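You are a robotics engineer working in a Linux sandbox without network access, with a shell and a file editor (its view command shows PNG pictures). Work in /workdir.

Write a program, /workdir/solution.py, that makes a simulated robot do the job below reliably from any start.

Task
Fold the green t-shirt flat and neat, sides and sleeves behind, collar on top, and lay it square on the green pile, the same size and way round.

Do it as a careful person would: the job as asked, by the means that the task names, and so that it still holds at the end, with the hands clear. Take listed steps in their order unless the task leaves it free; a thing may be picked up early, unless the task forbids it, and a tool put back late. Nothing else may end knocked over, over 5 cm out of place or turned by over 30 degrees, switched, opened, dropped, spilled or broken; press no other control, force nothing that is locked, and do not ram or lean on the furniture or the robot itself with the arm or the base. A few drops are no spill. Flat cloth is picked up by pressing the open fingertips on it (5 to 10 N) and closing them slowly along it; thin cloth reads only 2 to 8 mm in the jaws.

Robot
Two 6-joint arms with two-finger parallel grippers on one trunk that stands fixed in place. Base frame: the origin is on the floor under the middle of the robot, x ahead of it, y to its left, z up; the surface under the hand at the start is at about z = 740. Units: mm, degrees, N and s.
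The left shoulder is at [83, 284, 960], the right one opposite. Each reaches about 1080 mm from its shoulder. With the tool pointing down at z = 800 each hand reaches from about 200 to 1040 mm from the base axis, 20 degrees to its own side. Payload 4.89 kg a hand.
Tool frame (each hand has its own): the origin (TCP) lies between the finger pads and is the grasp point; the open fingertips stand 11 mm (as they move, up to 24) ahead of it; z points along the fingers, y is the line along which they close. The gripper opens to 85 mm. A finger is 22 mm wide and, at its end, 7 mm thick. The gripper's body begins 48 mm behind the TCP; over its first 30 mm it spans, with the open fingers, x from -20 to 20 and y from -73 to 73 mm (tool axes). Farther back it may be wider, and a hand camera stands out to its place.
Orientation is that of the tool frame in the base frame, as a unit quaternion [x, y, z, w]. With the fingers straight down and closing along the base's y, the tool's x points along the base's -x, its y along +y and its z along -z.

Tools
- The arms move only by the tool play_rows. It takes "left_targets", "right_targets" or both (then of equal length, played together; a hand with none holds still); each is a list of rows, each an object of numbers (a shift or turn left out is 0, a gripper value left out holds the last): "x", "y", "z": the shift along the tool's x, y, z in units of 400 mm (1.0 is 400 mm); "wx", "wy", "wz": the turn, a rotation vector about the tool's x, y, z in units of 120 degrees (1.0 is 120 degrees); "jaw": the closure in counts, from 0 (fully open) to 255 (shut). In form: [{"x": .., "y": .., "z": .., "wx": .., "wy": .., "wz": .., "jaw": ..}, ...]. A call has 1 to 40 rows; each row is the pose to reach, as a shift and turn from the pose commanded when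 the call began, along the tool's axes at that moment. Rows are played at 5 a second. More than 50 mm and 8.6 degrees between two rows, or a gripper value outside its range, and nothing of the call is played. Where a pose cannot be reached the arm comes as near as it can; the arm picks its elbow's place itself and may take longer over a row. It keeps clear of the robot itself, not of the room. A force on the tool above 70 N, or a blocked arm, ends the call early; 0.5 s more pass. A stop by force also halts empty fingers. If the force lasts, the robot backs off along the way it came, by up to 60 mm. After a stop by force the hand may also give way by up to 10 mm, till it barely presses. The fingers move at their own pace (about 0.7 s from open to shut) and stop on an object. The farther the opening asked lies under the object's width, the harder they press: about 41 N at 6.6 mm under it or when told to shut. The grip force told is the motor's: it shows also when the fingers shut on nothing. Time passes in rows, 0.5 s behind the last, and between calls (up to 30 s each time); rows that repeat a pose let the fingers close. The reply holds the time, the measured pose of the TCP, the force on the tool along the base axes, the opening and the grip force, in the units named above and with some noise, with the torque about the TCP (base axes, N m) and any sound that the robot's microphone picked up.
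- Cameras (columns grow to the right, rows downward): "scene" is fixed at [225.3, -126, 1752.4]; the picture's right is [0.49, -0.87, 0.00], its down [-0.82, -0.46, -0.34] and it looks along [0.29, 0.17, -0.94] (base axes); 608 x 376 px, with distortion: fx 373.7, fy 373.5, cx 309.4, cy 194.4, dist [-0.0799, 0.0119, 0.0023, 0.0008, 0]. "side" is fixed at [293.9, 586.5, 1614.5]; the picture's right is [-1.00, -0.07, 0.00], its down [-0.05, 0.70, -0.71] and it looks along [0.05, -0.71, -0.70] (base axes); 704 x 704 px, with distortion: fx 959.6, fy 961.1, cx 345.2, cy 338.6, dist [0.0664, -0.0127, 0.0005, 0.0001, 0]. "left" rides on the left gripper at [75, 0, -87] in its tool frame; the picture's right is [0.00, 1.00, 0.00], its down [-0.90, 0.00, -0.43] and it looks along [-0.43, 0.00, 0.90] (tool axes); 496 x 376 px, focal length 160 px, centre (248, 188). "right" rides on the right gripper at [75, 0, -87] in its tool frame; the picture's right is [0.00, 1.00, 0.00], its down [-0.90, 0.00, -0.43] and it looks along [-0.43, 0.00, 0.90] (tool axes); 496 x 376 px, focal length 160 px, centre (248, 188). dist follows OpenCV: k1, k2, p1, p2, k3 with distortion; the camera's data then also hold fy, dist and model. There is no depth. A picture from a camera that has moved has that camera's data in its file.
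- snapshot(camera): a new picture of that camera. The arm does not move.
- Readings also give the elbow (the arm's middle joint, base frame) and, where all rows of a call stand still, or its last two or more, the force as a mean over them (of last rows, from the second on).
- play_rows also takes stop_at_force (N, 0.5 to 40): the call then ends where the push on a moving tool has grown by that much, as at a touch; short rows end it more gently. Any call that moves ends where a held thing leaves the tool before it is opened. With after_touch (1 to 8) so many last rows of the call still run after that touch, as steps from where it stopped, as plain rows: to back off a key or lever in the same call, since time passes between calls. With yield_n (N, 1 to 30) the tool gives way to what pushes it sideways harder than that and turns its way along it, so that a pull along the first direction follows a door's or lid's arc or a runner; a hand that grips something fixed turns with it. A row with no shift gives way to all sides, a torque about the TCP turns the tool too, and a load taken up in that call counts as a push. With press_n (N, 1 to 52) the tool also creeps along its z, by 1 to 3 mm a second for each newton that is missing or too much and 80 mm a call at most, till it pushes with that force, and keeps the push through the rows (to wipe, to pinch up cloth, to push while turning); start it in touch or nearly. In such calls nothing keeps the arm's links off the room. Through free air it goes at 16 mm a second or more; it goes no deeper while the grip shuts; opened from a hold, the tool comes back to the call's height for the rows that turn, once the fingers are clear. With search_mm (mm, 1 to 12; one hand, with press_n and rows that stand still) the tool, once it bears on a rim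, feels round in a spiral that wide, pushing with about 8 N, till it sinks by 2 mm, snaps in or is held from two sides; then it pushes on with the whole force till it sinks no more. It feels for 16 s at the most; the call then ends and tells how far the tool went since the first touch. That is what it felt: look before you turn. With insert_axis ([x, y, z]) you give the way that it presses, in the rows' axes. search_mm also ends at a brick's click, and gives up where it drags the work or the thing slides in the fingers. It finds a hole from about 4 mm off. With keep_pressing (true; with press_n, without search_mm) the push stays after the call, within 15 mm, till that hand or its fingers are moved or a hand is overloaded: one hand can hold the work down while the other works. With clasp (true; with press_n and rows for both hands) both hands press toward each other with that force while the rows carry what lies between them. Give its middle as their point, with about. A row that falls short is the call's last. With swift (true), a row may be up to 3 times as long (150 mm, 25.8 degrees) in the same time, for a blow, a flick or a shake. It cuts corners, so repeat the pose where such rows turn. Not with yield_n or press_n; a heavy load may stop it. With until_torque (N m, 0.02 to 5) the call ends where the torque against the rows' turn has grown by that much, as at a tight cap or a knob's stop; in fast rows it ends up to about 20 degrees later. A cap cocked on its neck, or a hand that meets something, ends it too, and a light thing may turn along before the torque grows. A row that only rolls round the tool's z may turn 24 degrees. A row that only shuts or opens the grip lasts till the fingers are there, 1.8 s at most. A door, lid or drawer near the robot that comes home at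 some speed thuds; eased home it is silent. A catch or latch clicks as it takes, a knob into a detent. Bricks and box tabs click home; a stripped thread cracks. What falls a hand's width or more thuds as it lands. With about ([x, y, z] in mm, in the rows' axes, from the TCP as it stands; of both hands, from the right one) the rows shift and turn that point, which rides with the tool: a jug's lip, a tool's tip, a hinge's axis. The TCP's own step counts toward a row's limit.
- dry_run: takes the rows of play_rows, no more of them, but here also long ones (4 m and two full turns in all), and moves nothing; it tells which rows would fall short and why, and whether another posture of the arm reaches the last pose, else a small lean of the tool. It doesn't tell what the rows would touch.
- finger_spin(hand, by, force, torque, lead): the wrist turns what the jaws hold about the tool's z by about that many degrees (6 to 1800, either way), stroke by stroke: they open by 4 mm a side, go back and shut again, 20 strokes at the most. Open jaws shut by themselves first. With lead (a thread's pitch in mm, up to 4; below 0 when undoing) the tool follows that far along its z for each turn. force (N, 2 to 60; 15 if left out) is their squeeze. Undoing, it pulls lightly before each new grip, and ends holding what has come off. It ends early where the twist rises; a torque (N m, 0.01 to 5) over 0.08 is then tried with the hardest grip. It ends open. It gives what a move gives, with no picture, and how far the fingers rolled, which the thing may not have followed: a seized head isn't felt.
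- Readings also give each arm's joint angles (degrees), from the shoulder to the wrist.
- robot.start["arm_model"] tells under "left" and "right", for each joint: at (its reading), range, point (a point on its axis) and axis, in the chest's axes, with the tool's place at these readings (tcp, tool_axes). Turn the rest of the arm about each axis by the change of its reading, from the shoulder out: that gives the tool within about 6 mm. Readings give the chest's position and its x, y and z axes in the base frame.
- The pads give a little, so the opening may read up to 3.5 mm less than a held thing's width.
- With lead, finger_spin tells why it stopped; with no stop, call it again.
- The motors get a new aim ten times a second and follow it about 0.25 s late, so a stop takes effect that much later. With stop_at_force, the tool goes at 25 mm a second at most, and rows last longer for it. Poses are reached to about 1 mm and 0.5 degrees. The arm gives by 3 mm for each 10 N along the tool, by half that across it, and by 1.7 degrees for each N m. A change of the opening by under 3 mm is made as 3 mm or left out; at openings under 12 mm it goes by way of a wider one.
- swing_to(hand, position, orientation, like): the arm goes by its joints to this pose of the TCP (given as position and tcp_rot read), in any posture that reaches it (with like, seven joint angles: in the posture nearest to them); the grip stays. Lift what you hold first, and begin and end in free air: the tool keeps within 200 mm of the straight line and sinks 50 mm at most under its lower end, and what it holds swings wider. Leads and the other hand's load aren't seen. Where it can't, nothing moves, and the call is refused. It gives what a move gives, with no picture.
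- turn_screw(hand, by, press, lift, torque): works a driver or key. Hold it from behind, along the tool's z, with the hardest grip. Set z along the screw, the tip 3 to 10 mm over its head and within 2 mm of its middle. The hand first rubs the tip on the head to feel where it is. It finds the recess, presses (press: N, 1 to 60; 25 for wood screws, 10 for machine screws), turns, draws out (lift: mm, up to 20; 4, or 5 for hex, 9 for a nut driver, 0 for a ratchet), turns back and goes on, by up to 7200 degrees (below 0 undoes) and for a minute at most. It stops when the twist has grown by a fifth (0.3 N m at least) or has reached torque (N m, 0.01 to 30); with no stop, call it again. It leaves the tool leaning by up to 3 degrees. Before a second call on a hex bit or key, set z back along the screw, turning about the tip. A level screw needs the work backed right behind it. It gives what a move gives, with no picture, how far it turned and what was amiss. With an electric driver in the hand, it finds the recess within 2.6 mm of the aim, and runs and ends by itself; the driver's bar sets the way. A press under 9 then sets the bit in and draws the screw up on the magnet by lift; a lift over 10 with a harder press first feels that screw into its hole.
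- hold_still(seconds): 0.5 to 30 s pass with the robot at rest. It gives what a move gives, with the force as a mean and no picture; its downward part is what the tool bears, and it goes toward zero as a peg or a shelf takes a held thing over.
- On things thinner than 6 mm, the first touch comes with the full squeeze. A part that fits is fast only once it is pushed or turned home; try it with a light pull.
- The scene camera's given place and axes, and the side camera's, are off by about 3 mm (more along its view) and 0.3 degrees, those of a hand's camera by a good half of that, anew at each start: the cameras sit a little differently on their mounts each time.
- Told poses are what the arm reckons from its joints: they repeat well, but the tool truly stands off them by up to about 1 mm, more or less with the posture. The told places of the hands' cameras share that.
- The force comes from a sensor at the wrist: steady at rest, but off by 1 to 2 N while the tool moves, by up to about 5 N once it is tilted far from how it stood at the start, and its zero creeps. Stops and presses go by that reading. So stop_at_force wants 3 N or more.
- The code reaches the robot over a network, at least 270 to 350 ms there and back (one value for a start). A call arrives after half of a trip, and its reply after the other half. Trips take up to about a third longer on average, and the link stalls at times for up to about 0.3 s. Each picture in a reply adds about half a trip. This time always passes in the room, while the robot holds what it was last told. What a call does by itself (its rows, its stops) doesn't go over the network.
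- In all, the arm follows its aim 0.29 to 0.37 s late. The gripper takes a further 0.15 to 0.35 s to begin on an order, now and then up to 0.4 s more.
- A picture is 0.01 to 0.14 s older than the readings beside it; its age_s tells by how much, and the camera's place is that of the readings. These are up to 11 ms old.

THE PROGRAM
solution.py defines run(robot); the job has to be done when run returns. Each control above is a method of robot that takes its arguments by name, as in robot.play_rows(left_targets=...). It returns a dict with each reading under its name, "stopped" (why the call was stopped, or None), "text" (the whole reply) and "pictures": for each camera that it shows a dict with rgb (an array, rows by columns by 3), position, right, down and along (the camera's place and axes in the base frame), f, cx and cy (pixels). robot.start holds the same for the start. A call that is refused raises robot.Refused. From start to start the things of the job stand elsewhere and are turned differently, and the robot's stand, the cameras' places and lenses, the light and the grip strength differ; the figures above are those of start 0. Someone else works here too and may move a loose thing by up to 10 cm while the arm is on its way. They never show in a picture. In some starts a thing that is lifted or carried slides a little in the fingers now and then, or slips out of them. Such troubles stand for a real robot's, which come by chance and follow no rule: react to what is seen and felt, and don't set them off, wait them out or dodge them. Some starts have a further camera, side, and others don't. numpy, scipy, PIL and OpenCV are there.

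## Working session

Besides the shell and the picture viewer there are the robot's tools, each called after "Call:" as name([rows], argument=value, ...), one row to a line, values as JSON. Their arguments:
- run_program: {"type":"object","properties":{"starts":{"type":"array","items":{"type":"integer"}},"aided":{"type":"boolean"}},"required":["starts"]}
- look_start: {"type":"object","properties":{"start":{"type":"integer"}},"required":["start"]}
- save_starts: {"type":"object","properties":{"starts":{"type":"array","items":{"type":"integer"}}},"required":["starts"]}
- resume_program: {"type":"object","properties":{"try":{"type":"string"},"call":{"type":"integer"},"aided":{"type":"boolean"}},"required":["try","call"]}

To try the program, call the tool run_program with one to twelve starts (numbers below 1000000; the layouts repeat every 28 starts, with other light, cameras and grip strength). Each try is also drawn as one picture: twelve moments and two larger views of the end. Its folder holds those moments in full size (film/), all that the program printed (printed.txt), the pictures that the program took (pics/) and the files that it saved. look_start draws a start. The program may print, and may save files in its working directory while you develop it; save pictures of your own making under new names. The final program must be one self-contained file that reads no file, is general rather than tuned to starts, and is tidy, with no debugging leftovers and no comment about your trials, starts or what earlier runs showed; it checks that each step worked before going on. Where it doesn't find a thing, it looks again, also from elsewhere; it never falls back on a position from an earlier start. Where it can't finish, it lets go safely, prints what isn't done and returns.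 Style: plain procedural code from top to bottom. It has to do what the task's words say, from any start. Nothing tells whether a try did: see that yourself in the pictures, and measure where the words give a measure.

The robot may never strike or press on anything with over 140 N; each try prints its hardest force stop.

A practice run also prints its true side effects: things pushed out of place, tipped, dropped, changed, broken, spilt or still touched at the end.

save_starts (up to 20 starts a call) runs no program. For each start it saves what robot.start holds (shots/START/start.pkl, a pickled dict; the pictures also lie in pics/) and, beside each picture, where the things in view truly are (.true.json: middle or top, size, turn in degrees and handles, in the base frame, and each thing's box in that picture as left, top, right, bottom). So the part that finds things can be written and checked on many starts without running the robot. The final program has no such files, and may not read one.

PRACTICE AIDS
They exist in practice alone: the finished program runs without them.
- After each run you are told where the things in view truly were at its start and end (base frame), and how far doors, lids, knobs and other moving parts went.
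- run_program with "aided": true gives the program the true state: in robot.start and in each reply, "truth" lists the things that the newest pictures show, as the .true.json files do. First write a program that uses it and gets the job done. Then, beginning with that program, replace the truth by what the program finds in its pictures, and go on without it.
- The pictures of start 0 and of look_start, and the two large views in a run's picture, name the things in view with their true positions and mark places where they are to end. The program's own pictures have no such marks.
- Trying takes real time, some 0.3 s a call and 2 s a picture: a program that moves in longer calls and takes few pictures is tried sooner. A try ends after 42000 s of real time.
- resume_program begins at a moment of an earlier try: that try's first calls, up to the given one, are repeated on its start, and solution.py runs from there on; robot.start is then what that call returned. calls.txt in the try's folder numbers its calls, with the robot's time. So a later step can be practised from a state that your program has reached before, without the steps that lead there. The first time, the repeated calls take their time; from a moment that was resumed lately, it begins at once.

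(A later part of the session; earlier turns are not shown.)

View /workdir/pics/e4_0.png

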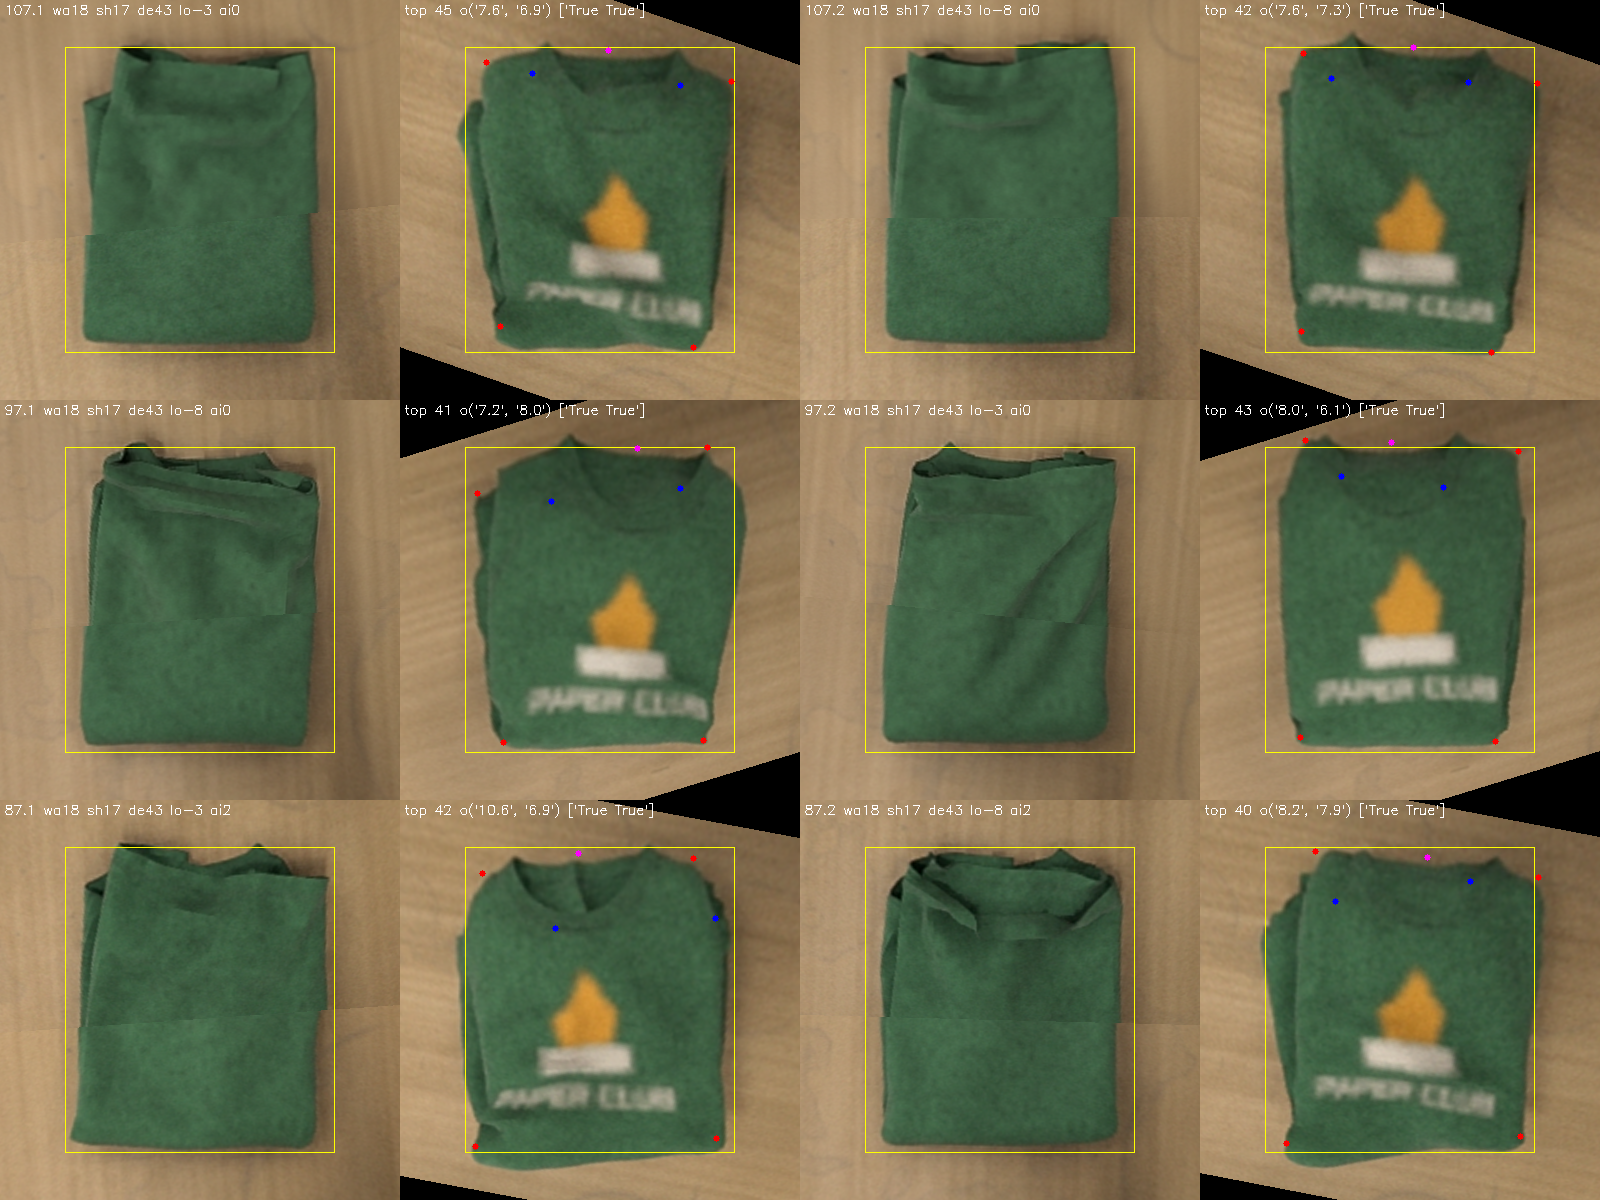

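View /workdir/pics/e4_1.png

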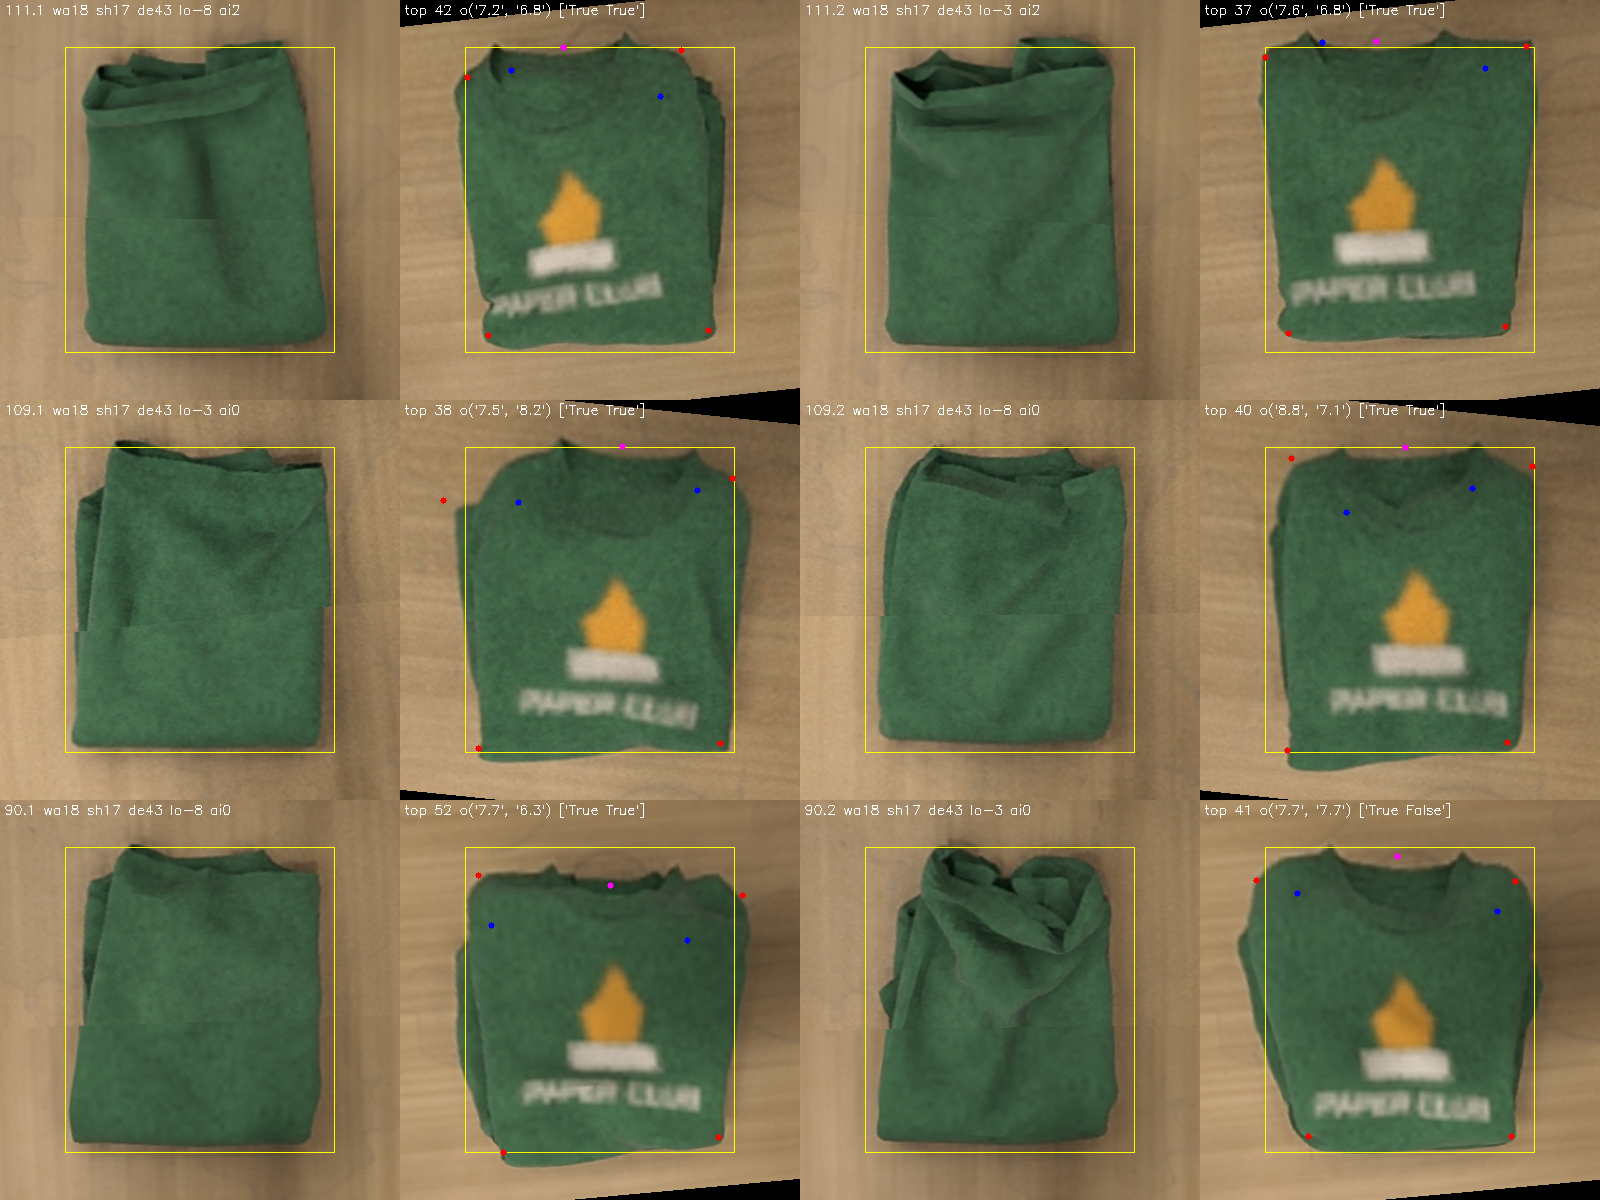

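View /workdir/pics/e4_2.png

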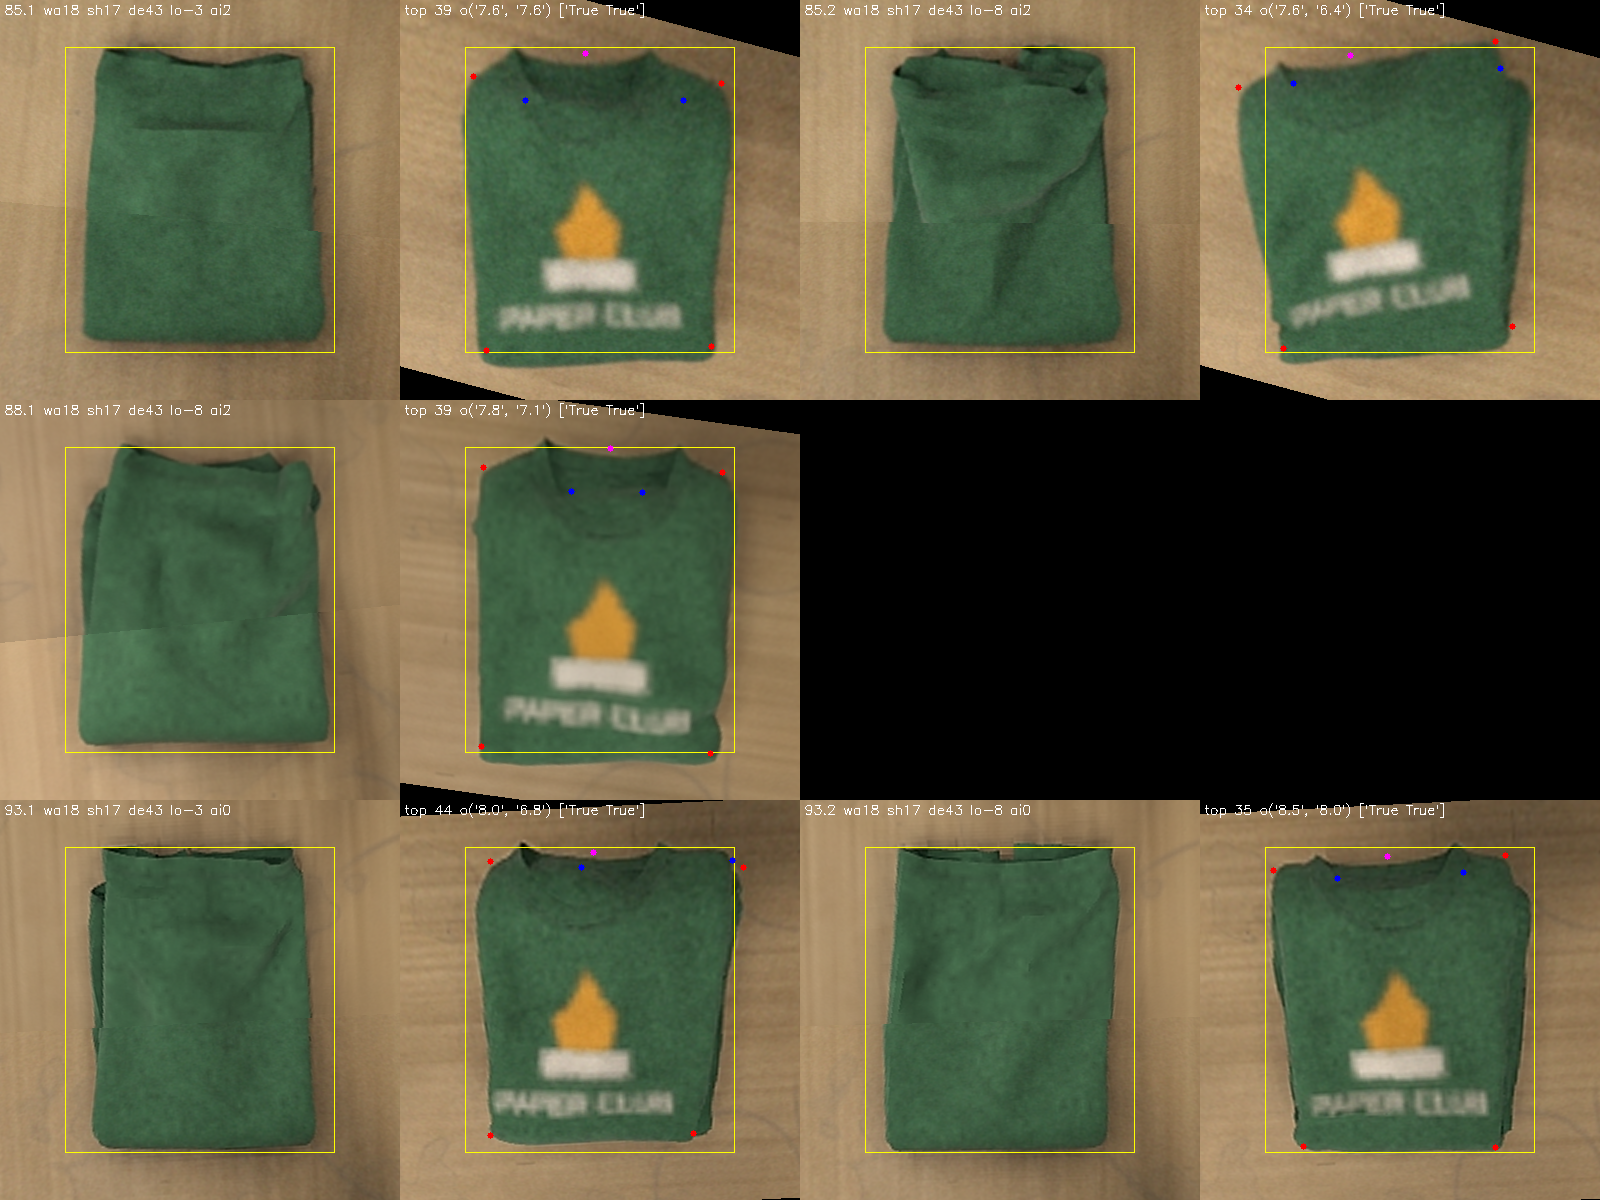

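```bash
cd /workdir; cat e4.py; awk '/CYCLE 2/,0' runs/015_start88/log.txt | grep -v '^      ' | cut -c1-230
```

```text
# pre-transfer packet and final pile pictures of a batch (every cycle), in their own frames
import glob,pickle,sys,re,numpy as np
from vw import *
run=sys.argv[1]; ks=sys.argv[2:]
tiles=[]
S=1.25
def grid(c,a,half=160):
    M=np.array([a,left_of(a)]); r=np.arange(half,-half,-1/S)
    return np.stack(np.meshgrid(r,r,indexing='ij'),-1)@M+c
def tile(pics,c,a,z,txt,box=None):
    g=grid(c,a); pts=np.dstack([g,np.full(g.shape[:2],z)]).astype(np.float32); im=np.zeros(pts.shape,np.float32)
    for p in sorted(pics,key=lambda p:-norm(np.array(p['position'][:2])-c)):
        col,seen=sample(p,pts); col=col*state['balance'].get(p['name'],1); im[seen]=col[seen]
    im=np.clip(im*(150/np.percentile(im[...,1],60))*.8,0,255).astype(np.uint8)[...,::-1].copy()
    h=im.shape[0]//2
    if box: cv2.rectangle(im,(int(h-box[1]/2*S),int(h-box[0]/2*S)),(int(h+box[1]/2*S),int(h+box[0]/2*S)),(0,255,255))
    cv2.putText(im,txt,(4,14),0,.45,(255,255,255),1); return im
for k in ks:
  log=open(f'runs/{run}_start{k}/log.txt').read()
  for n,part in enumerate(log.split('\nCYCLE ')[1:]):
    var=eval(part.split('\n')[0][2:]); txt=' '.join(f'{kk[:2]}{v}' for kk,v in var.items() if kk not in('steps','once','second','redo'))
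    W=[(f'runs/{run}_start{k}/{v}.pkl',w) for v,w in re.findall(r'view (v\d+) after call \d+ (\S+)',part)]
    pk=[f for f,w in W if w.startswith('fold_hem')]; ins=[f for f,w in W if w.startswith('inspect')]
    row=[]; print(k,n+1,txt,end=' | ')
    if pk:
        view,truth,where,pics=load(pk[-1]); pts=outline(shirt_in(view)); r=rectangle(pts,xy(0,1)); a=-facing(pts,xy(0,-1))
        u,v=in_frame(pts,r['centre'],a); t=[x for x in truth or [] if x['name']=='green t-shirt']
        print('packet L %.0f W %.0f'%(r['length'],r['width']),'ptp %.0f %.0f'%(np.ptp(u),np.ptp(v)),'top',t and t[0]['top_z']-740,end=' | ')
        row.append(tile(pics,r['centre'],a,TABLE+14,f'{k}.{n+1} {txt}',(244,215)))
    else: row.append(np.zeros((400,400,3),np.uint8))
    pin=re.findall(r'carry_to_pile/pinch t=.*? o(\S+) r .*? o(\S+)',part); opens=pin and pin[-1]
    if ins:
        view,truth,where,pics=load(ins[-1])
        start=re.search(r"^(\[\{'name': 'folded.*)$",log,re.M)
        if start: start=eval(start.group(1))[0]; c=np.array(start['centre'][:2]); a=toward(start['yaw']+90)
        else: a=state['pile']['ahead']; c=state['pile']['centre']+3*a+3*left_of(a)
        M=np.array([a,left_of(a)]); s=[x for x in truth or [] if x['name']=='green t-shirt']
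        L=lambda q:tuple(int(round(v)) for v in M@(np.array(q[:2])-c))
        pts=outline(min(blobs(view['cloth'],3,25000),key=lambda p:norm(GRID[p].mean(0)-c))); u,v=in_frame(pts,c,a)
        verdict=re.findall(r'verdict (.*)',part)
        im=tile(pics[-1:],c,a,795,f'top {s[0]["top_z"]-781 if s else 0:.0f} o{opens} {verdict}',(244,215))
        print('u %d %d v %d %d'%(u.min(),u.max(),v.min(),v.max()),'W %d'%np.ptp(v),'o',opens,end=' ')
        for s in s:
            for q,col in [(x,(0,0,255)) for x in s['corners']]+[(x,(255,0,0)) for x in s['own_corners'][:2]]+[(s['neck'],(255,0,255))]:
                u,v=L(q); cv2.circle(im,(int(200-v*S),int(200-u*S)),3,col,-1)
            print('mid',L(s['centre']),'hem',[L(q) for q in s['own_corners'][:2]],'neck',L(s['neck']),'top',int(s['top_z']-781),end='')
        row.append(im)
    else: row.append(np.zeros((400,400,3),np.uint8))
    print(); tiles.append(np.hstack(row))
while len(tiles)%2: tiles.append(tiles[0]*0)
rows=[np.hstack(tiles[i:i+2]) for i in range(0,len(tiles),2)]
for n in range(0,len(rows),3): cv2.imwrite(f'pics/e4_{n//3}.png',np.vstack(rows[n:n+3]))
CYCLE 2 {'steps': 11, 'redo': True, 'waist': 18, 'shoulder': 17, 'depth': 43, 'low': -3, 'aim': 2, 'second': {'once': True, 'low': -3}, 'once': True}
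    beyond [ 92.48  92.25  91.6   92.64  92.3  147.76 173.91 173.94] [ 93.6   92.    90.61  89.3   89.03 125.96 126.16 122.28]
    plan room 60 
#210 [11504s] fold_sides/fold_side/fold/pinch/travel t=539.2 l [896.5, 188.1, 821.5] F[0.2, 0.2, -0.2] o45.6 r [809.3, -166.3, 820.8] F[1.1, 0.3, 0.0] o45.6 gap 274
#212 [11537s] fold_sides/fold_side/fold/pinch t=543.2 l [895.9, 188.2, 766.3] F[-0.1, 0.5, 0.2] o45.6 r [809.9, -165.7, 766.2] F[0.0, 0.4, 0.0] o45.6 gap 274
#213 [11617s] fold_sides/fold_side/fold/pinch t=546.0 l [875.9, 187.9, 766.7] F[1.7, 0.9, 6.4] o1.9 r [789.8, -165.5, 766.4] F[2.4, 0.7, 6.4] o2.5 gap 274
#214 [11724s] fold_sides/fold_side/fold/lay_down/carry/carry t=549.7 l [568.1, 185.4, 777.5] F[0.4, 0.4, 0.1] o1.9 r [660.6, -166.7, 777.9] F[0.9, 0.7, -0.2] o2.5 gap 275
#215 [11789s] fold_sides/fold_side/fold/lay_down t=552.3 l [556.7, 185.8, 780.2] F[0.2, 0.4, -0.4] o31.9 r [648.6, -167.3, 780.1] F[1.1, 0.9, 0.0] o32.5 gap 277
#216 [11833s] fold_sides/find_shirt/survey/travel t=556.9 l [636.0, 289.7, 1009.1] F[0.0, 0.7, -0.2] o31.9 r [637.9, -168.7, 1007.2] F[0.7, 1.6, -0.1] o32.5 gap 261
    view v43 after call 218 fold_sides/find_shirt/survey truth [[632.0, -175.0, 753.0], [463.0, -175.0, 748.0], [478.0, 191.0, 747.0], [557.0, 194.0, 765.0]] neck [648.0, 299.0, 742.0] open 0.68 top 777.0
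    beyond [-7.64 -5.81 -3.81 -3.81 -3.9  -6.62 -3.78  0.19] [ 92.15  91.92  91.68  89.46  89.22 125.32 127.65 124.52]
    plan room 60 
#219 [11850s] fold_sides/fold_side/fold/pinch/travel t=563.4 l [434.0, 211.5, 820.0] F[0.4, 0.1, 0.6] o45.9 r [464.7, -158.1, 820.9] F[0.3, 0.7, 0.1] o45.3 gap 283
#221 [11884s] fold_sides/fold_side/fold/pinch t=567.3 l [434.4, 211.7, 766.6] F[-0.2, 0.7, 0.9] o45.9 r [463.7, -158.0, 766.3] F[0.3, 0.7, -0.3] o45.3 gap 283
#222 [11960s] fold_sides/fold_side/fold/pinch t=569.9 l [454.8, 212.5, 767.8] F[-1.8, 0.3, 6.4] o3.7 r [484.3, -158.1, 766.4] F[-1.2, 0.9, 4.4] o2.8 gap 283
#223 [12063s] fold_sides/fold_side/fold/lay_down/carry/carry t=572.9 l [641.2, 217.0, 780.1] F[-0.5, 0.3, 0.6] o3.7 r [630.5, -154.1, 778.9] F[-0.1, 0.4, 0.1] o2.8 gap 283
#224 [12140s] fold_sides/fold_side/fold/lay_down t=575.1 l [653.0, 217.8, 779.7] F[-0.3, 0.3, -0.2] o32.5 r [642.7, -153.4, 779.8] F[0.6, 0.8, -0.9] o32.9 gap 283
#225 [12184s] fold_sides/find_shirt/survey/travel t=579.7 l [640.9, 288.6, 1007.8] F[0.0, 0.5, -0.1] o32.5 r [642.6, -169.9, 1008.4] F[0.8, 0.8, -0.8] o32.9 gap 260
    view v44 after call 227 fold_sides/find_shirt/survey truth [[629.0, -177.0, 751.0], [647.0, -164.0, 759.0], [611.0, 202.0, 763.0], [580.0, 195.0, 762.0]] neck [638.0, 299.0, 742.0] open 0.43 top 781.0
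#228 [12196s] travel t=584.3 l [469.7, 469.7, 1080.4] F[0.2, 0.3, 0.5] o32.5 r [468.7, -469.4, 1079.9] F[0.5, 1.0, -0.2] o32.9 gap 352
Not done: once.
```

```bash
cd /workdir; cat vw.py | head -50; python vw.py a 3 330 600 015_start88:42:44
```

```text
import sys, pickle, glob, re, cv2, numpy as np, core
from core import *
def load(f):
    pics,z,truth,st,where=pickle.load(open(f,'rb'))
    core.state.update(st); 
    if core.state.get('balance') is None: core.state['balance']={}
    return overhead(pics,z),truth,where,pics
def tile(f,half=330,size=330,centre=None):
    view,truth,where,pics=load(f)
    t=[x for x in truth or [] if x['name']=='green t-shirt']
    im=np.clip(view['image']*1.3,0,255).astype(np.uint8)[...,::-1].copy()
    c=centre
    if c is None:
        m=shirt_in(view) if state.get('pile') else None
        if where=='' or 'check' in where or m is None: c=state['pile']['centre'] if state.get('pile') else xy(700,0)
        else: c=(GRID[m].min(0)+GRID[m].max(0))/2
    k=size/(2*half/PIXEL)
    px=to_pixels(np.array(c,float))
    M=np.array([[k,0,size/2-k*px[0]],[0,k,size/2-k*px[1]]],np.float32)
    out=cv2.warpAffine(im,M,(size,size),flags=cv2.INTER_CUBIC)
    def P(p): q=to_pixels(np.array(p[:2],float)); return tuple(int(v) for v in (M[:,:2]@q+M[:,2]))
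    if t:
        for i,p in enumerate(t[0]['own_corners']): cv2.circle(out,P(p),3,(0,0,255) if i<2 else (255,0,255),-1); cv2.putText(out,str(i),P(p),0,.4,(255,255,255),1)
        cv2.circle(out,P(t[0]['neck']),3,(255,255,0),-1)
    if state.get('pile'): cv2.polylines(out,[np.array([P(p) for p in pile_corners()])],True,(0,255,255),1)
    cv2.putText(out,re.sub(r'runs/|start|.pkl','',f)+' '+where[-22:],(3,12),0,.38,(0,255,255),1)
    return out
if __name__=='__main__':
    out,cols,half,size=sys.argv[1],*map(int,sys.argv[2:5])
    fs=[]
    for a in sys.argv[5:]:
        if ':' in a:
            d,i,j=a.split(':'); L=sorted(glob.glob(f'runs/{d}/v*.pkl'))[int(i) if i else None:int(j) if j else None]; fs+=L+[None]*((-len(L))%cols if len(L)>1 else 0)
        else: fs+=sorted(glob.glob(a))
    ims=[tile(f,half,size) if f else np.zeros((size,size,3),np.uint8) for f in fs]
    ims+=[np.zeros((size,size,3),np.uint8)]*((-len(ims))%cols)
    cv2.imwrite(f'pics/{out}.png',np.vstack([np.hstack(ims[i:i+cols]) for i in range(0,len(ims),cols)]))
```

View /workdir/pics/a.png

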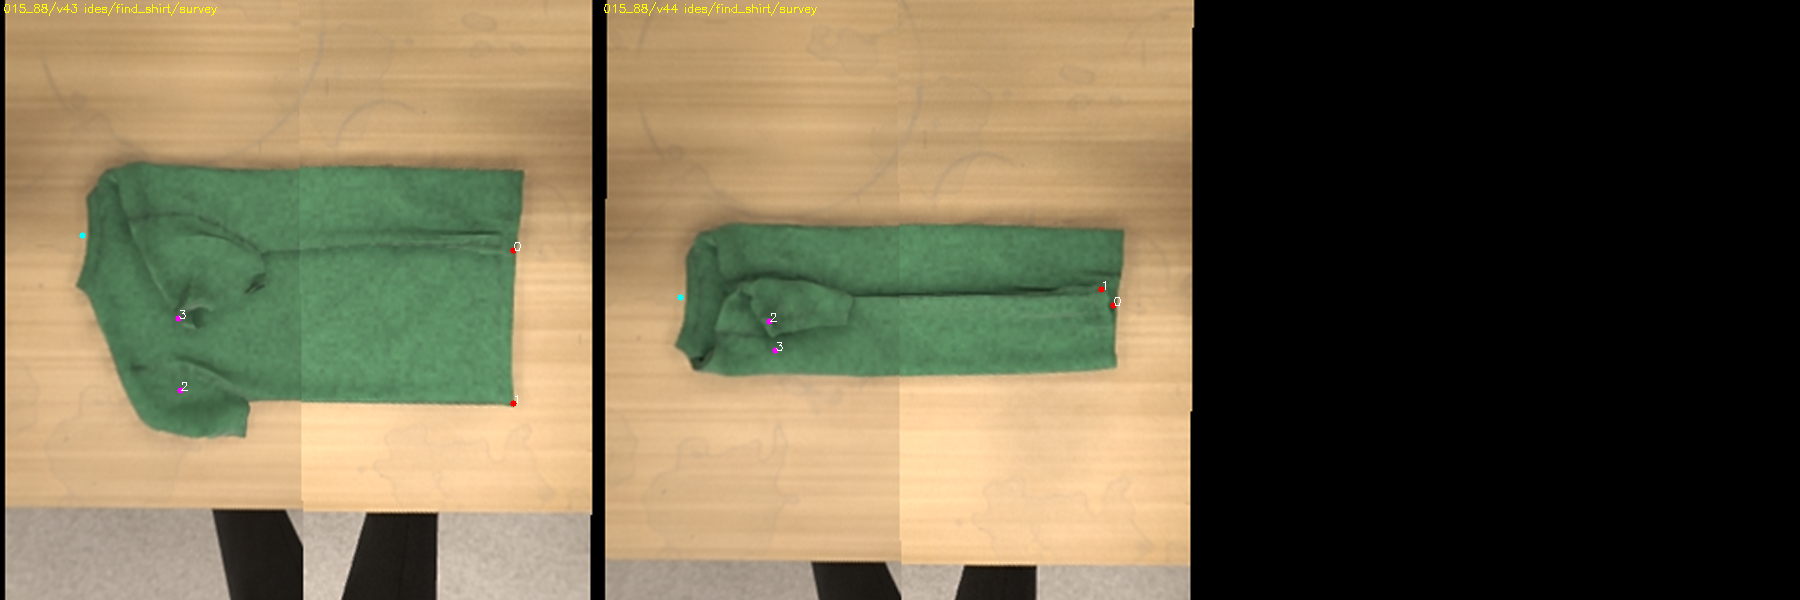

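```bash
cd /workdir; cat e13.py; python e13.py 014 015 2>&1 | tail -50
```

```text
import glob,pickle,sys,re,numpy as np
from core import *
for f in sorted(sum([glob.glob(f'runs/{r}_start*/log.txt') for r in sys.argv[1:]],[])):
  d=f[:-8]; log=open(f).read()
  start=re.search(r"^(\[\{'name': 'folded.*)$",log,re.M)
  if not start: continue
  start=eval(start.group(1))[0]; c=np.array(start['centre'][:2]); pa=toward(start['yaw']+90)
  for n,part in enumerate(log.split('\nCYCLE ')[1:] or [log]):
    part=part.split('take_back')[0]
    m=list(re.finditer(r'carry_to_pile/carry/carry t=\S+ l (\[.*?\]) F(\[.*?\]) o(\S+) r (\[.*?\]) F(\[.*?\]) o(\S+).*\n(?:    !.*\n)?    hang (.*)',part))
    fin=re.findall(r'inspect_pile truth (.*) neck (.*) open',part)
    if not m or not fin: continue
    m=m[-1]; l,r=np.array(eval(m.group(1))),np.array(eval(m.group(4))); h=eval(m.group(7))
    F=lambda p:np.r_[in_frame(np.array(p[:2],float),c,pa),p[2]-781].round().astype(int)
    if not h: continue
    print(d[5:],n,'L',F(l),'R',F(r),'F',m.group(2),m.group(5),'neck',F(h[2]),'hem',F(np.mean(h[0][:2],0)),'sl',F(h[0][2]),F(h[0][3]),'-> neck',F(eval(fin[-1][1])),'hem',F(np.mean(eval(fin[-1][0])[:2],0)))
014_start56 0 L [119  81 273] R [129 -84 272] F [0.6, 1.0, -0.4] [0.0, -0.2, -0.2] neck [160 -33  15] hem [117 -31  50] sl [103   2 108] [155  -8  73] -> neck [132 -32 -13] hem [ 76 -34   8]
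014_start56 1 L [134  80 265] R [143 -82 263] F [-0.1, 0.6, -1.3] [0.6, 1.4, -0.3] neck [160   4  21] hem [130 -26  26] sl [145  36 109] [144 -60 131] -> neck [115   1   5] hem [114 -25   2]
014_start57 0 L [126  80 269] R [124 -84 269] F [0.9, -0.7, -0.5] [0.0, 1.1, 0.4] neck [135 -39  36] hem [117 -23  36] sl [116  29 119] [140 -13  81] -> neck [109 -41   3] hem [ 93 -26   6]
014_start61 0 L [115  87 260] R [127 -85 258] F [-0.3, -1.8, -2.7] [-0.6, 1.1, -0.8] neck [156 -11  29] hem [112  -4  40] sl [113  29 131] [139 -26 122] -> neck [119 -29   1] hem [94 -3  8]
014_start63 0 L [117  83 278] R [129 -83 277] F [-1.6, -3.1, -0.6] [1.3, 1.5, -0.3] neck [149   1  35] hem [127 -15  41] sl [109 -23 137] [146 -37  99] -> neck [122 -10   0] hem [103 -18   6]
014_start64 0 L [125  77 268] R [130 -75 265] F [0.1, -0.8, -0.2] [0.0, 1.5, -0.1] neck [148 -12  30] hem [111 -30  35] sl [120  56 131] [142 -18  75] -> neck [116 -19   2] hem [ 94 -33   9]
014_start67 0 L [118  73 259] R [127 -81 256] F [-0.6, 0.2, -0.9] [0.0, 1.2, -0.3] neck [144  -8  27] hem [122  -5  38] sl [115 -28 200] [141 -42  96] -> neck [117 -20   1] hem [102 -11   5]
014_start68 0 L [127  83 275] R [146 -86 275] F [-0.5, -1.9, 0.2] [0.4, 1.2, -0.2] neck [170  -2  28] hem [133 -20  50] sl [140  18 144] [160 -15  91] -> neck [127 -15   0] hem [ 91 -30  10]
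014_start69 0 L [ 90  86 260] R [129 -83 268] F [-0.3, 0.5, 0.2] [-1.2, 1.7, -0.7] neck [146  14  33] hem [106 -11  54] sl [120  37 102] [150  -2 104] -> neck [121 -23   0] hem [ 75 -17   6]
014_start69 1 L [ 89  79 252] R [129 -76 260] F [-0.7, 0.0, 0.0] [-0.1, 2.3, -1.0] neck [146  15  28] hem [108   7  37] sl [111 -49 132] [131 -28 114] -> neck [125  -1  -2] hem [101  -1   8]
014_start70 0 L [141  77 259] R [145 -76 258] F [0.5, -0.2, -0.7] [0.4, 0.5, -0.2] neck [153 -25  16] hem [125  -8  38] sl [141 -62 120] [157 -22  73] -> neck [125 -30  -5] hem [ 99 -10   9]
014_start72 0 L [142  76 279] R [143 -79 279] F [0.1, 0.7, -0.3] [-0.6, 0.7, -0.5] neck [172 -23  32] hem [129 -21  32] sl [119   8 111] [156  -3  75] -> neck [122 -24  -2] hem [105 -23  -4]
014_start72 1 L [126  79 271] R [127 -79 269] F [0.5, 0.9, -0.5] [-0.2, 1.8, -0.5] neck [146   8  25] hem [110  -6  32] sl [112  18 101] [110 -23 144] -> neck [124  14  -1] hem [98 -9  7]
014_start76 0 L [134  92 269] R [140 -79 269] F [1.3, -0.6, 1.1] [-0.9, 2.7, -0.2] neck [149 -10  33] hem [122 -10  41] sl [131  37 125] [151 -43  99] -> neck [117 -24   2] hem [ 90 -19  10]
014_start79 0 L [126 104 249] R [140 -70 259] F [2.9, -7.4, 0.2] [-3.2, 8.1, 1.1] neck [160  19  33] hem [115 -14  44] sl [148  59 135] [154 -15 105] -> neck [116  15   2] hem [ 78 -21   9]
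014_start79 1 L [116 103 266] R [124 -78 275] F [2.9, -8.6, 0.9] [-3.7, 8.1, 0.8] neck [174  25  41] hem [109 -13  58] sl [126  47 142] [119 -24 152] -> neck [121   5   3] hem [ 70 -24   9]
015_start102 0 L [128  88 266] R [129 -72 268] F [-0.3, 0.1, -0.7] [0.1, 1.1, -0.7] neck [135  25  38] hem [109  -6  38] sl [117  47 100] [134 -33 116] -> neck [107  21   5] hem [94 -8 12]
015_start107 0 L [114 103 254] R [128 -78 265] F [2.5, -5.0, -3.2] [-2.8, 7.3, 1.2] neck [148  20  38] hem [109   1  36] sl [117  57 126] [135 -47 116] -> neck [120  -7   1] hem [97 -5  7]
015_start107 1 L [113 103 253] R [130 -77 261] F [1.6, -3.2, -2.0] [-2.1, 6.0, 0.8] neck [148  10  30] hem [118   5  27] sl [118  48 117] [140 -52 114] -> neck [122 -11   1] hem [96  0  9]
015_start109 0 L [110  91 263] R [125 -84 266] F [-2.9, -2.2, 2.2] [-1.3, 2.9, -0.5] neck [128   6  33] hem [122  -5  46] sl [108   1 127] [135   7 100] -> neck [123 -18   0] hem [83 -6 11]
015_start109 1 L [109  89 261] R [126 -82 267] F [-2.4, -2.0, 2.4] [-1.1, 2.1, -0.6] neck [163  16  41] hem [119  -7  54] sl [117  10 121] [141 -30 138] -> neck [122  -4   0] hem [80 -7 11]
015_start110 0 L [123  94 266] R [129 -76 263] F [-0.2, -1.3, 1.4] [0.1, 1.7, 0.2] neck [156  -4  17] hem [121 -15  32] sl [102  18  63] [145   3  98] -> neck [134 -20  -5] hem [100 -29   2]
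015_start110 1 L [123  89 266] R [129 -71 262] F [0.0, -0.4, 1.5] [-0.2, 2.7, 0.2] neck [151   8  33] hem [122  -6  26] sl [115 -22  84] [139 -60 122] -> neck [117  -9   7] hem [103  -6  15]
015_start111 0 L [111 101 261] R [128 -73 267] F [1.9, -1.3, 0.1] [0.3, 1.2, 0.9] neck [131  46  44] hem [122  20  43] sl [135 -40 106] [145 -21 118] -> neck [122  29   2] hem [94 12  4]
015_start111 1 L [110  98 262] R [128 -70 266] F [1.6, -0.6, 0.1] [-0.6, 1.6, 0.3] neck [147  44  39] hem [125  -1  36] sl [130 -58  74] [136 -39 128] -> neck [127  19  -1] hem [115  -3   3]
015_start85 0 L [125  88 268] R [122 -74 266] F [0.3, -1.8, -0.7] [-1.0, 1.0, -0.4] neck [133  16  21] hem [96  1 40] sl [112  47  98] [120 -47 121] -> neck [117  12   2] hem [80 -3  2]
015_start85 1 L [125  88 268] R [123 -74 268] F [0.2, -0.9, 0.3] [-0.7, 0.8, 0.5] neck [135  35  33] hem [116   5  30] sl [119 -58  69] [134 -22  96] -> neck [116  40   0] hem [99  2  7]
015_start87 0 L [110 105 253] R [131 -74 267] F [-1.8, 1.9, 3.8] [-1.2, 2.4, 0.5] neck [134  26  53] hem [104 -17  54] sl [119  61 179] [155  69 138] -> neck [117  17   2] hem [ 61 -28   9]
015_start87 1 L [116 102 254] R [131 -72 267] F [-2.2, 0.4, 4.3] [-0.9, 3.7, 0.6] neck [153   5  46] hem [120   5  54] sl [115 -66 151] [112  -4 101] -> neck [114 -22   2] hem [87 -2  8]
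015_start88 0 L [120  93 272] R [126 -77 270] F [-0.8, -0.1, -2.4] [-0.1, 2.6, 0.3] neck [151   9  32] hem [104   4  57] sl [101  14 173] [138 -11 124] -> neck [121  -8   2] hem [87 -6  6]
015_start93 0 L [121  79 264] R [127 -76 263] F [0.2, 0.8, -1.3] [-1.1, 0.6, 0.4] neck [147   7  30] hem [119 -39  28] sl [107 -23 151] [145 -27  97] -> neck [118   5   7] hem [109 -46   8]
015_start93 1 L [121  80 265] R [127 -76 263] F [-0.3, -1.2, -0.9] [-1.2, 1.6, 0.3] neck [145   8  29] hem [120   2  25] sl [118  38 119] [129 -64 125] -> neck [115  10   2] hem [99  0 10]
015_start97 0 L [ 90  87 256] R [128 -77 264] F [-2.3, -0.6, 2.9] [0.5, 2.6, 0.8] neck [152   3  35] hem [111 -10  44] sl [113  17 110] [144 -16 112] -> neck [121 -30   1] hem [ 84 -13   3]
015_start97 1 L [ 88  83 257] R [128 -76 264] F [-1.7, -2.6, 2.7] [0.8, 4.1, 1.2] neck [151  41  43] hem [118  10  40] sl [126 -66  75] [140 -27 129] -> neck [126   7  -8] hem [94  6  4]
```

```bash
cd /workdir; cat e15.py; python e15.py 015 2>&1 | tail -40
```

```text
# side creases against the true axis
import glob,pickle,sys,re,numpy as np
from vw import *
R=[]
for f in sorted(sum([glob.glob(f'runs/{r}_start*/log.txt') for r in sys.argv[1:]],[])):
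  d=f[:-8]; log=open(f).read()
  W=[(f'{d}/{v}.pkl',w) for v,w in re.findall(r'view (v\d+) after call \d+ (\S+)',log)]
  var=eval(re.search(r'^VAR (.*)',log,re.M).group(1))
  for i,(g,w) in enumerate(W):
    if not(w.startswith('find_shirt') and i+3<len(W) and [x[1].split('/')[0] for x in W[i+1:i+4]]==['fold_sides','fold_sides','fold_hem']): continue
    T=lambda truth:[x for x in truth if x['name']=='green t-shirt'][0]
    view,truth,_,_=load(g); pts=outline(shirt_in(view)); t=T(truth); b=measure_body(pts)
    if not b: continue
    hem=np.array(t['own_corners'][:2])[:,:2]; neck=np.array(t['neck'][:2])
    # true axis: neck and middle of the body's sides
    u,v=in_frame(pts,b['origin'],b['ahead']); o=b['origin']; a=unit(neck-hem.mean(0)); o=hem.mean(0)
    hemdir=wrap(bearing(hem[0]-hem[1])*2)/2
    row=[bearing(b['ahead'])-90,bearing(a)-90,hemdir,in_frame(neck,b['origin'],b['ahead'])[1],in_frame(o,b['origin'],b['ahead'])[1]]
    s=''
    for j in (1,2):
        view,truth,_,_=load(W[i+j][0]); pts=outline(shirt_in(view)); t=T(truth); b2=fit_body(pts,b['origin'],b['ahead'],b['width'])
        u,v=in_frame(pts,b['origin'],b['ahead'])
        e=[[ (way*v)[abs(u-st)<12].max() for st in (40,230,400)] for way in ((-1,) if j==1 else (-1,1))]
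        nv=in_frame(np.array(t['neck'][:2]),b['origin'],b['ahead'])[1]
        s+=' | '+' '.join('[%3.0f %3.0f %3.0f]'%tuple(x) for x in e)+' neck %3.0f'%nv+(' b2 %4.1f %3.0f'%(bearing(b2['ahead'])-bearing(b['ahead']),in_frame(b2['origin'],b['origin'],b['ahead'])[1]) if b2 else '')
        row+=sum(e,[])+[nv]
    c=state['pile']['width']/2
    print('%-12s'%d[5:],'plan %3.0f %3.0f'%(c-var['waist'],c-var['shoulder']),'est %4.1f true %4.1f hem %4.1f neckv %3.0f hemv %3.0f'%tuple(row[:5]),s); R.append(row+[c-var['waist'],c-var['shoulder']])
R=np.array(R); np.set_printoptions(precision=1,suppress=True,linewidth=200); print(np.nanmean(R,0)); print(np.nanstd(R,0))
015_start102 plan  87  88 est -1.1 true -0.8 hem  1.7 neckv  -3 hemv  -5  | [ 95  91  92] neck  -3 b2  1.4 -10 | [ 89  87  88] [ 85  94 102] neck   3 b2  1.1  -3
015_start107 plan  87  88 est -4.7 true -3.7 hem -2.8 neckv   3 hemv  -5  | [ 86  84  88] neck   2 b2  0.7  -7 | [ 82  85  88] [ 79  86  88] neck   3 b2  0.2  -1
015_start107 plan  87  88 est -0.1 true  1.1 hem -1.0 neckv   3 hemv  -6  | [ 94  90  87] neck   2 b2  1.1  -9 | [ 89  90  88] [ 76  82  86] neck   2 b2  1.0  -7
015_start109 plan  87  88 est -5.1 true -4.6 hem -1.6 neckv   0 hemv  -4  | [ 93  89  95] neck  -2 b2  0.7  -6 | [ 90  90  97] [ 91 100 103] neck  -1 b2 -0.7   2
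015_start109 plan  86  87 est -3.3 true -1.8 hem -1.0 neckv  -0 hemv -12  | [ 94  90  99] neck  -1 b2  1.0  -9 | [ 90  91 102] [ 82  86  87] neck  -0 b2  0.5  -4
015_start110 plan  87  88 est -1.5 true -0.1 hem -0.5 neckv   4 hemv  -7  | [101 104  96] neck   2 b2  0.6  -7 | [ 95 103 104] [ 76  84  85] neck   3 b2  0.9 -10
015_start110 plan  87  88 est -0.2 true  0.5 hem  1.0 neckv   4 hemv  -2  | [ 90  91  87] neck   1 b2  0.6  -7 | [ 86  89  85] [ 82  87  85] neck   3 b2  0.1  -1
015_start111 plan  87  88 est  4.1 true  3.5 hem  1.3 neckv  -4 hemv   1  | [ 96  94  92] neck  -8 b2  0.3  -7 | [ 86  91  90] [ 83  85  83] neck  -6 b2 -0.1  -1
015_start111 plan  87  88 est  2.0 true  2.7 hem -2.3 neckv  -2 hemv  -8  | [ 99  92  88] neck  -5 b2  0.8  -8 | [ 92  88  84] [ 85  92  94] neck   1 b2  0.8  -3
015_start85  plan  86  87 est  2.5 true  3.1 hem  2.4 neckv  -0 hemv  -5  | [ 90  85  79] neck  -0 b2  0.2  -1 | [ 83  85  79] [ 88  97 101] neck  -0 b2 -0.2   3
015_start85  plan  87  88 est -0.8 true  0.2 hem -1.3 neckv  -1 hemv -10  | [ 99  94  86] neck  -4 b2 -0.2  -2 | [ 90  90  80] [ 89  92  92] neck   2 b2  0.3   1
015_start87  plan  87  88 est -5.3 true -4.4 hem -1.4 neckv   4 hemv  -3  | [ 98  96  91] neck   0 b2  0.8  -9 | [ 94  98  95] [ 90  88  88] neck   2 b2  0.5  -4
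015_start87  plan  87  88 est  1.2 true  2.5 hem  4.5 neckv   1 hemv -10  | [ 92  94  92] neck  -1 b2  0.4  -5 | [ 88  91  91] [ 89  94  93] neck   1 b2 -0.2   1
015_start88  plan  87  88 est -5.3 true -4.3 hem -1.0 neckv   4 hemv  -4  | [ 94  92  89] neck   1 b2  1.0  -9 | [ 89  92  90] [ 78  94 100] neck   2 b2  0.3  -3
015_start90  plan  87  88 est -2.6 true -1.5 hem -1.3 neckv   2 hemv  -7  | [ 92  94  98] neck   1 b2  0.2  -2 | [ 89  93  98] [ 87  96  91] neck   2 b2  0.2  -2
015_start90  plan  87  88 est -2.3 true  0.3 hem  0.9 neckv   2 hemv -18  | [ 89  86  86] neck   2 b2  1.1 -10 | [ 86  87  86] [ 82  91  86] neck   1 b2 -0.1  -1
015_start93  plan  87  88 est -2.0 true -0.9 hem  0.2 neckv   5 hemv  -5  | [ 92  88  88] neck  -0 b2  0.7 -10 | [ 83  85  86] [ 80  86  91] neck   2 b2  0.1  -1
015_start93  plan  87  88 est -2.0 true -0.9 hem -0.8 neckv   2 hemv  -8  | [101  90  84] neck  -0 b2  0.7  -7 | [ 98  89  82] [ 72  82  83] neck   3 b2  1.7 -13
015_start97  plan  87  88 est -4.1 true -2.4 hem -4.6 neckv   7 hemv  -7  | [100  92 101] neck   3 b2  0.4  -5 | [ 95  91  99] [ 73  81  85] neck   4 b2  1.6 -13
[-1.6 -0.6 -0.4  1.7 -6.5 94.4 91.4 90.4 -0.5 89.2 90.3 90.1 82.4 89.4 90.7  1.4 87.  88. ]
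[2.7 2.5 2.  2.8 4.  4.2 4.2 5.3 2.9 4.2 4.2 7.  5.6 5.5 6.3 2.2 0.3 0.3]
```

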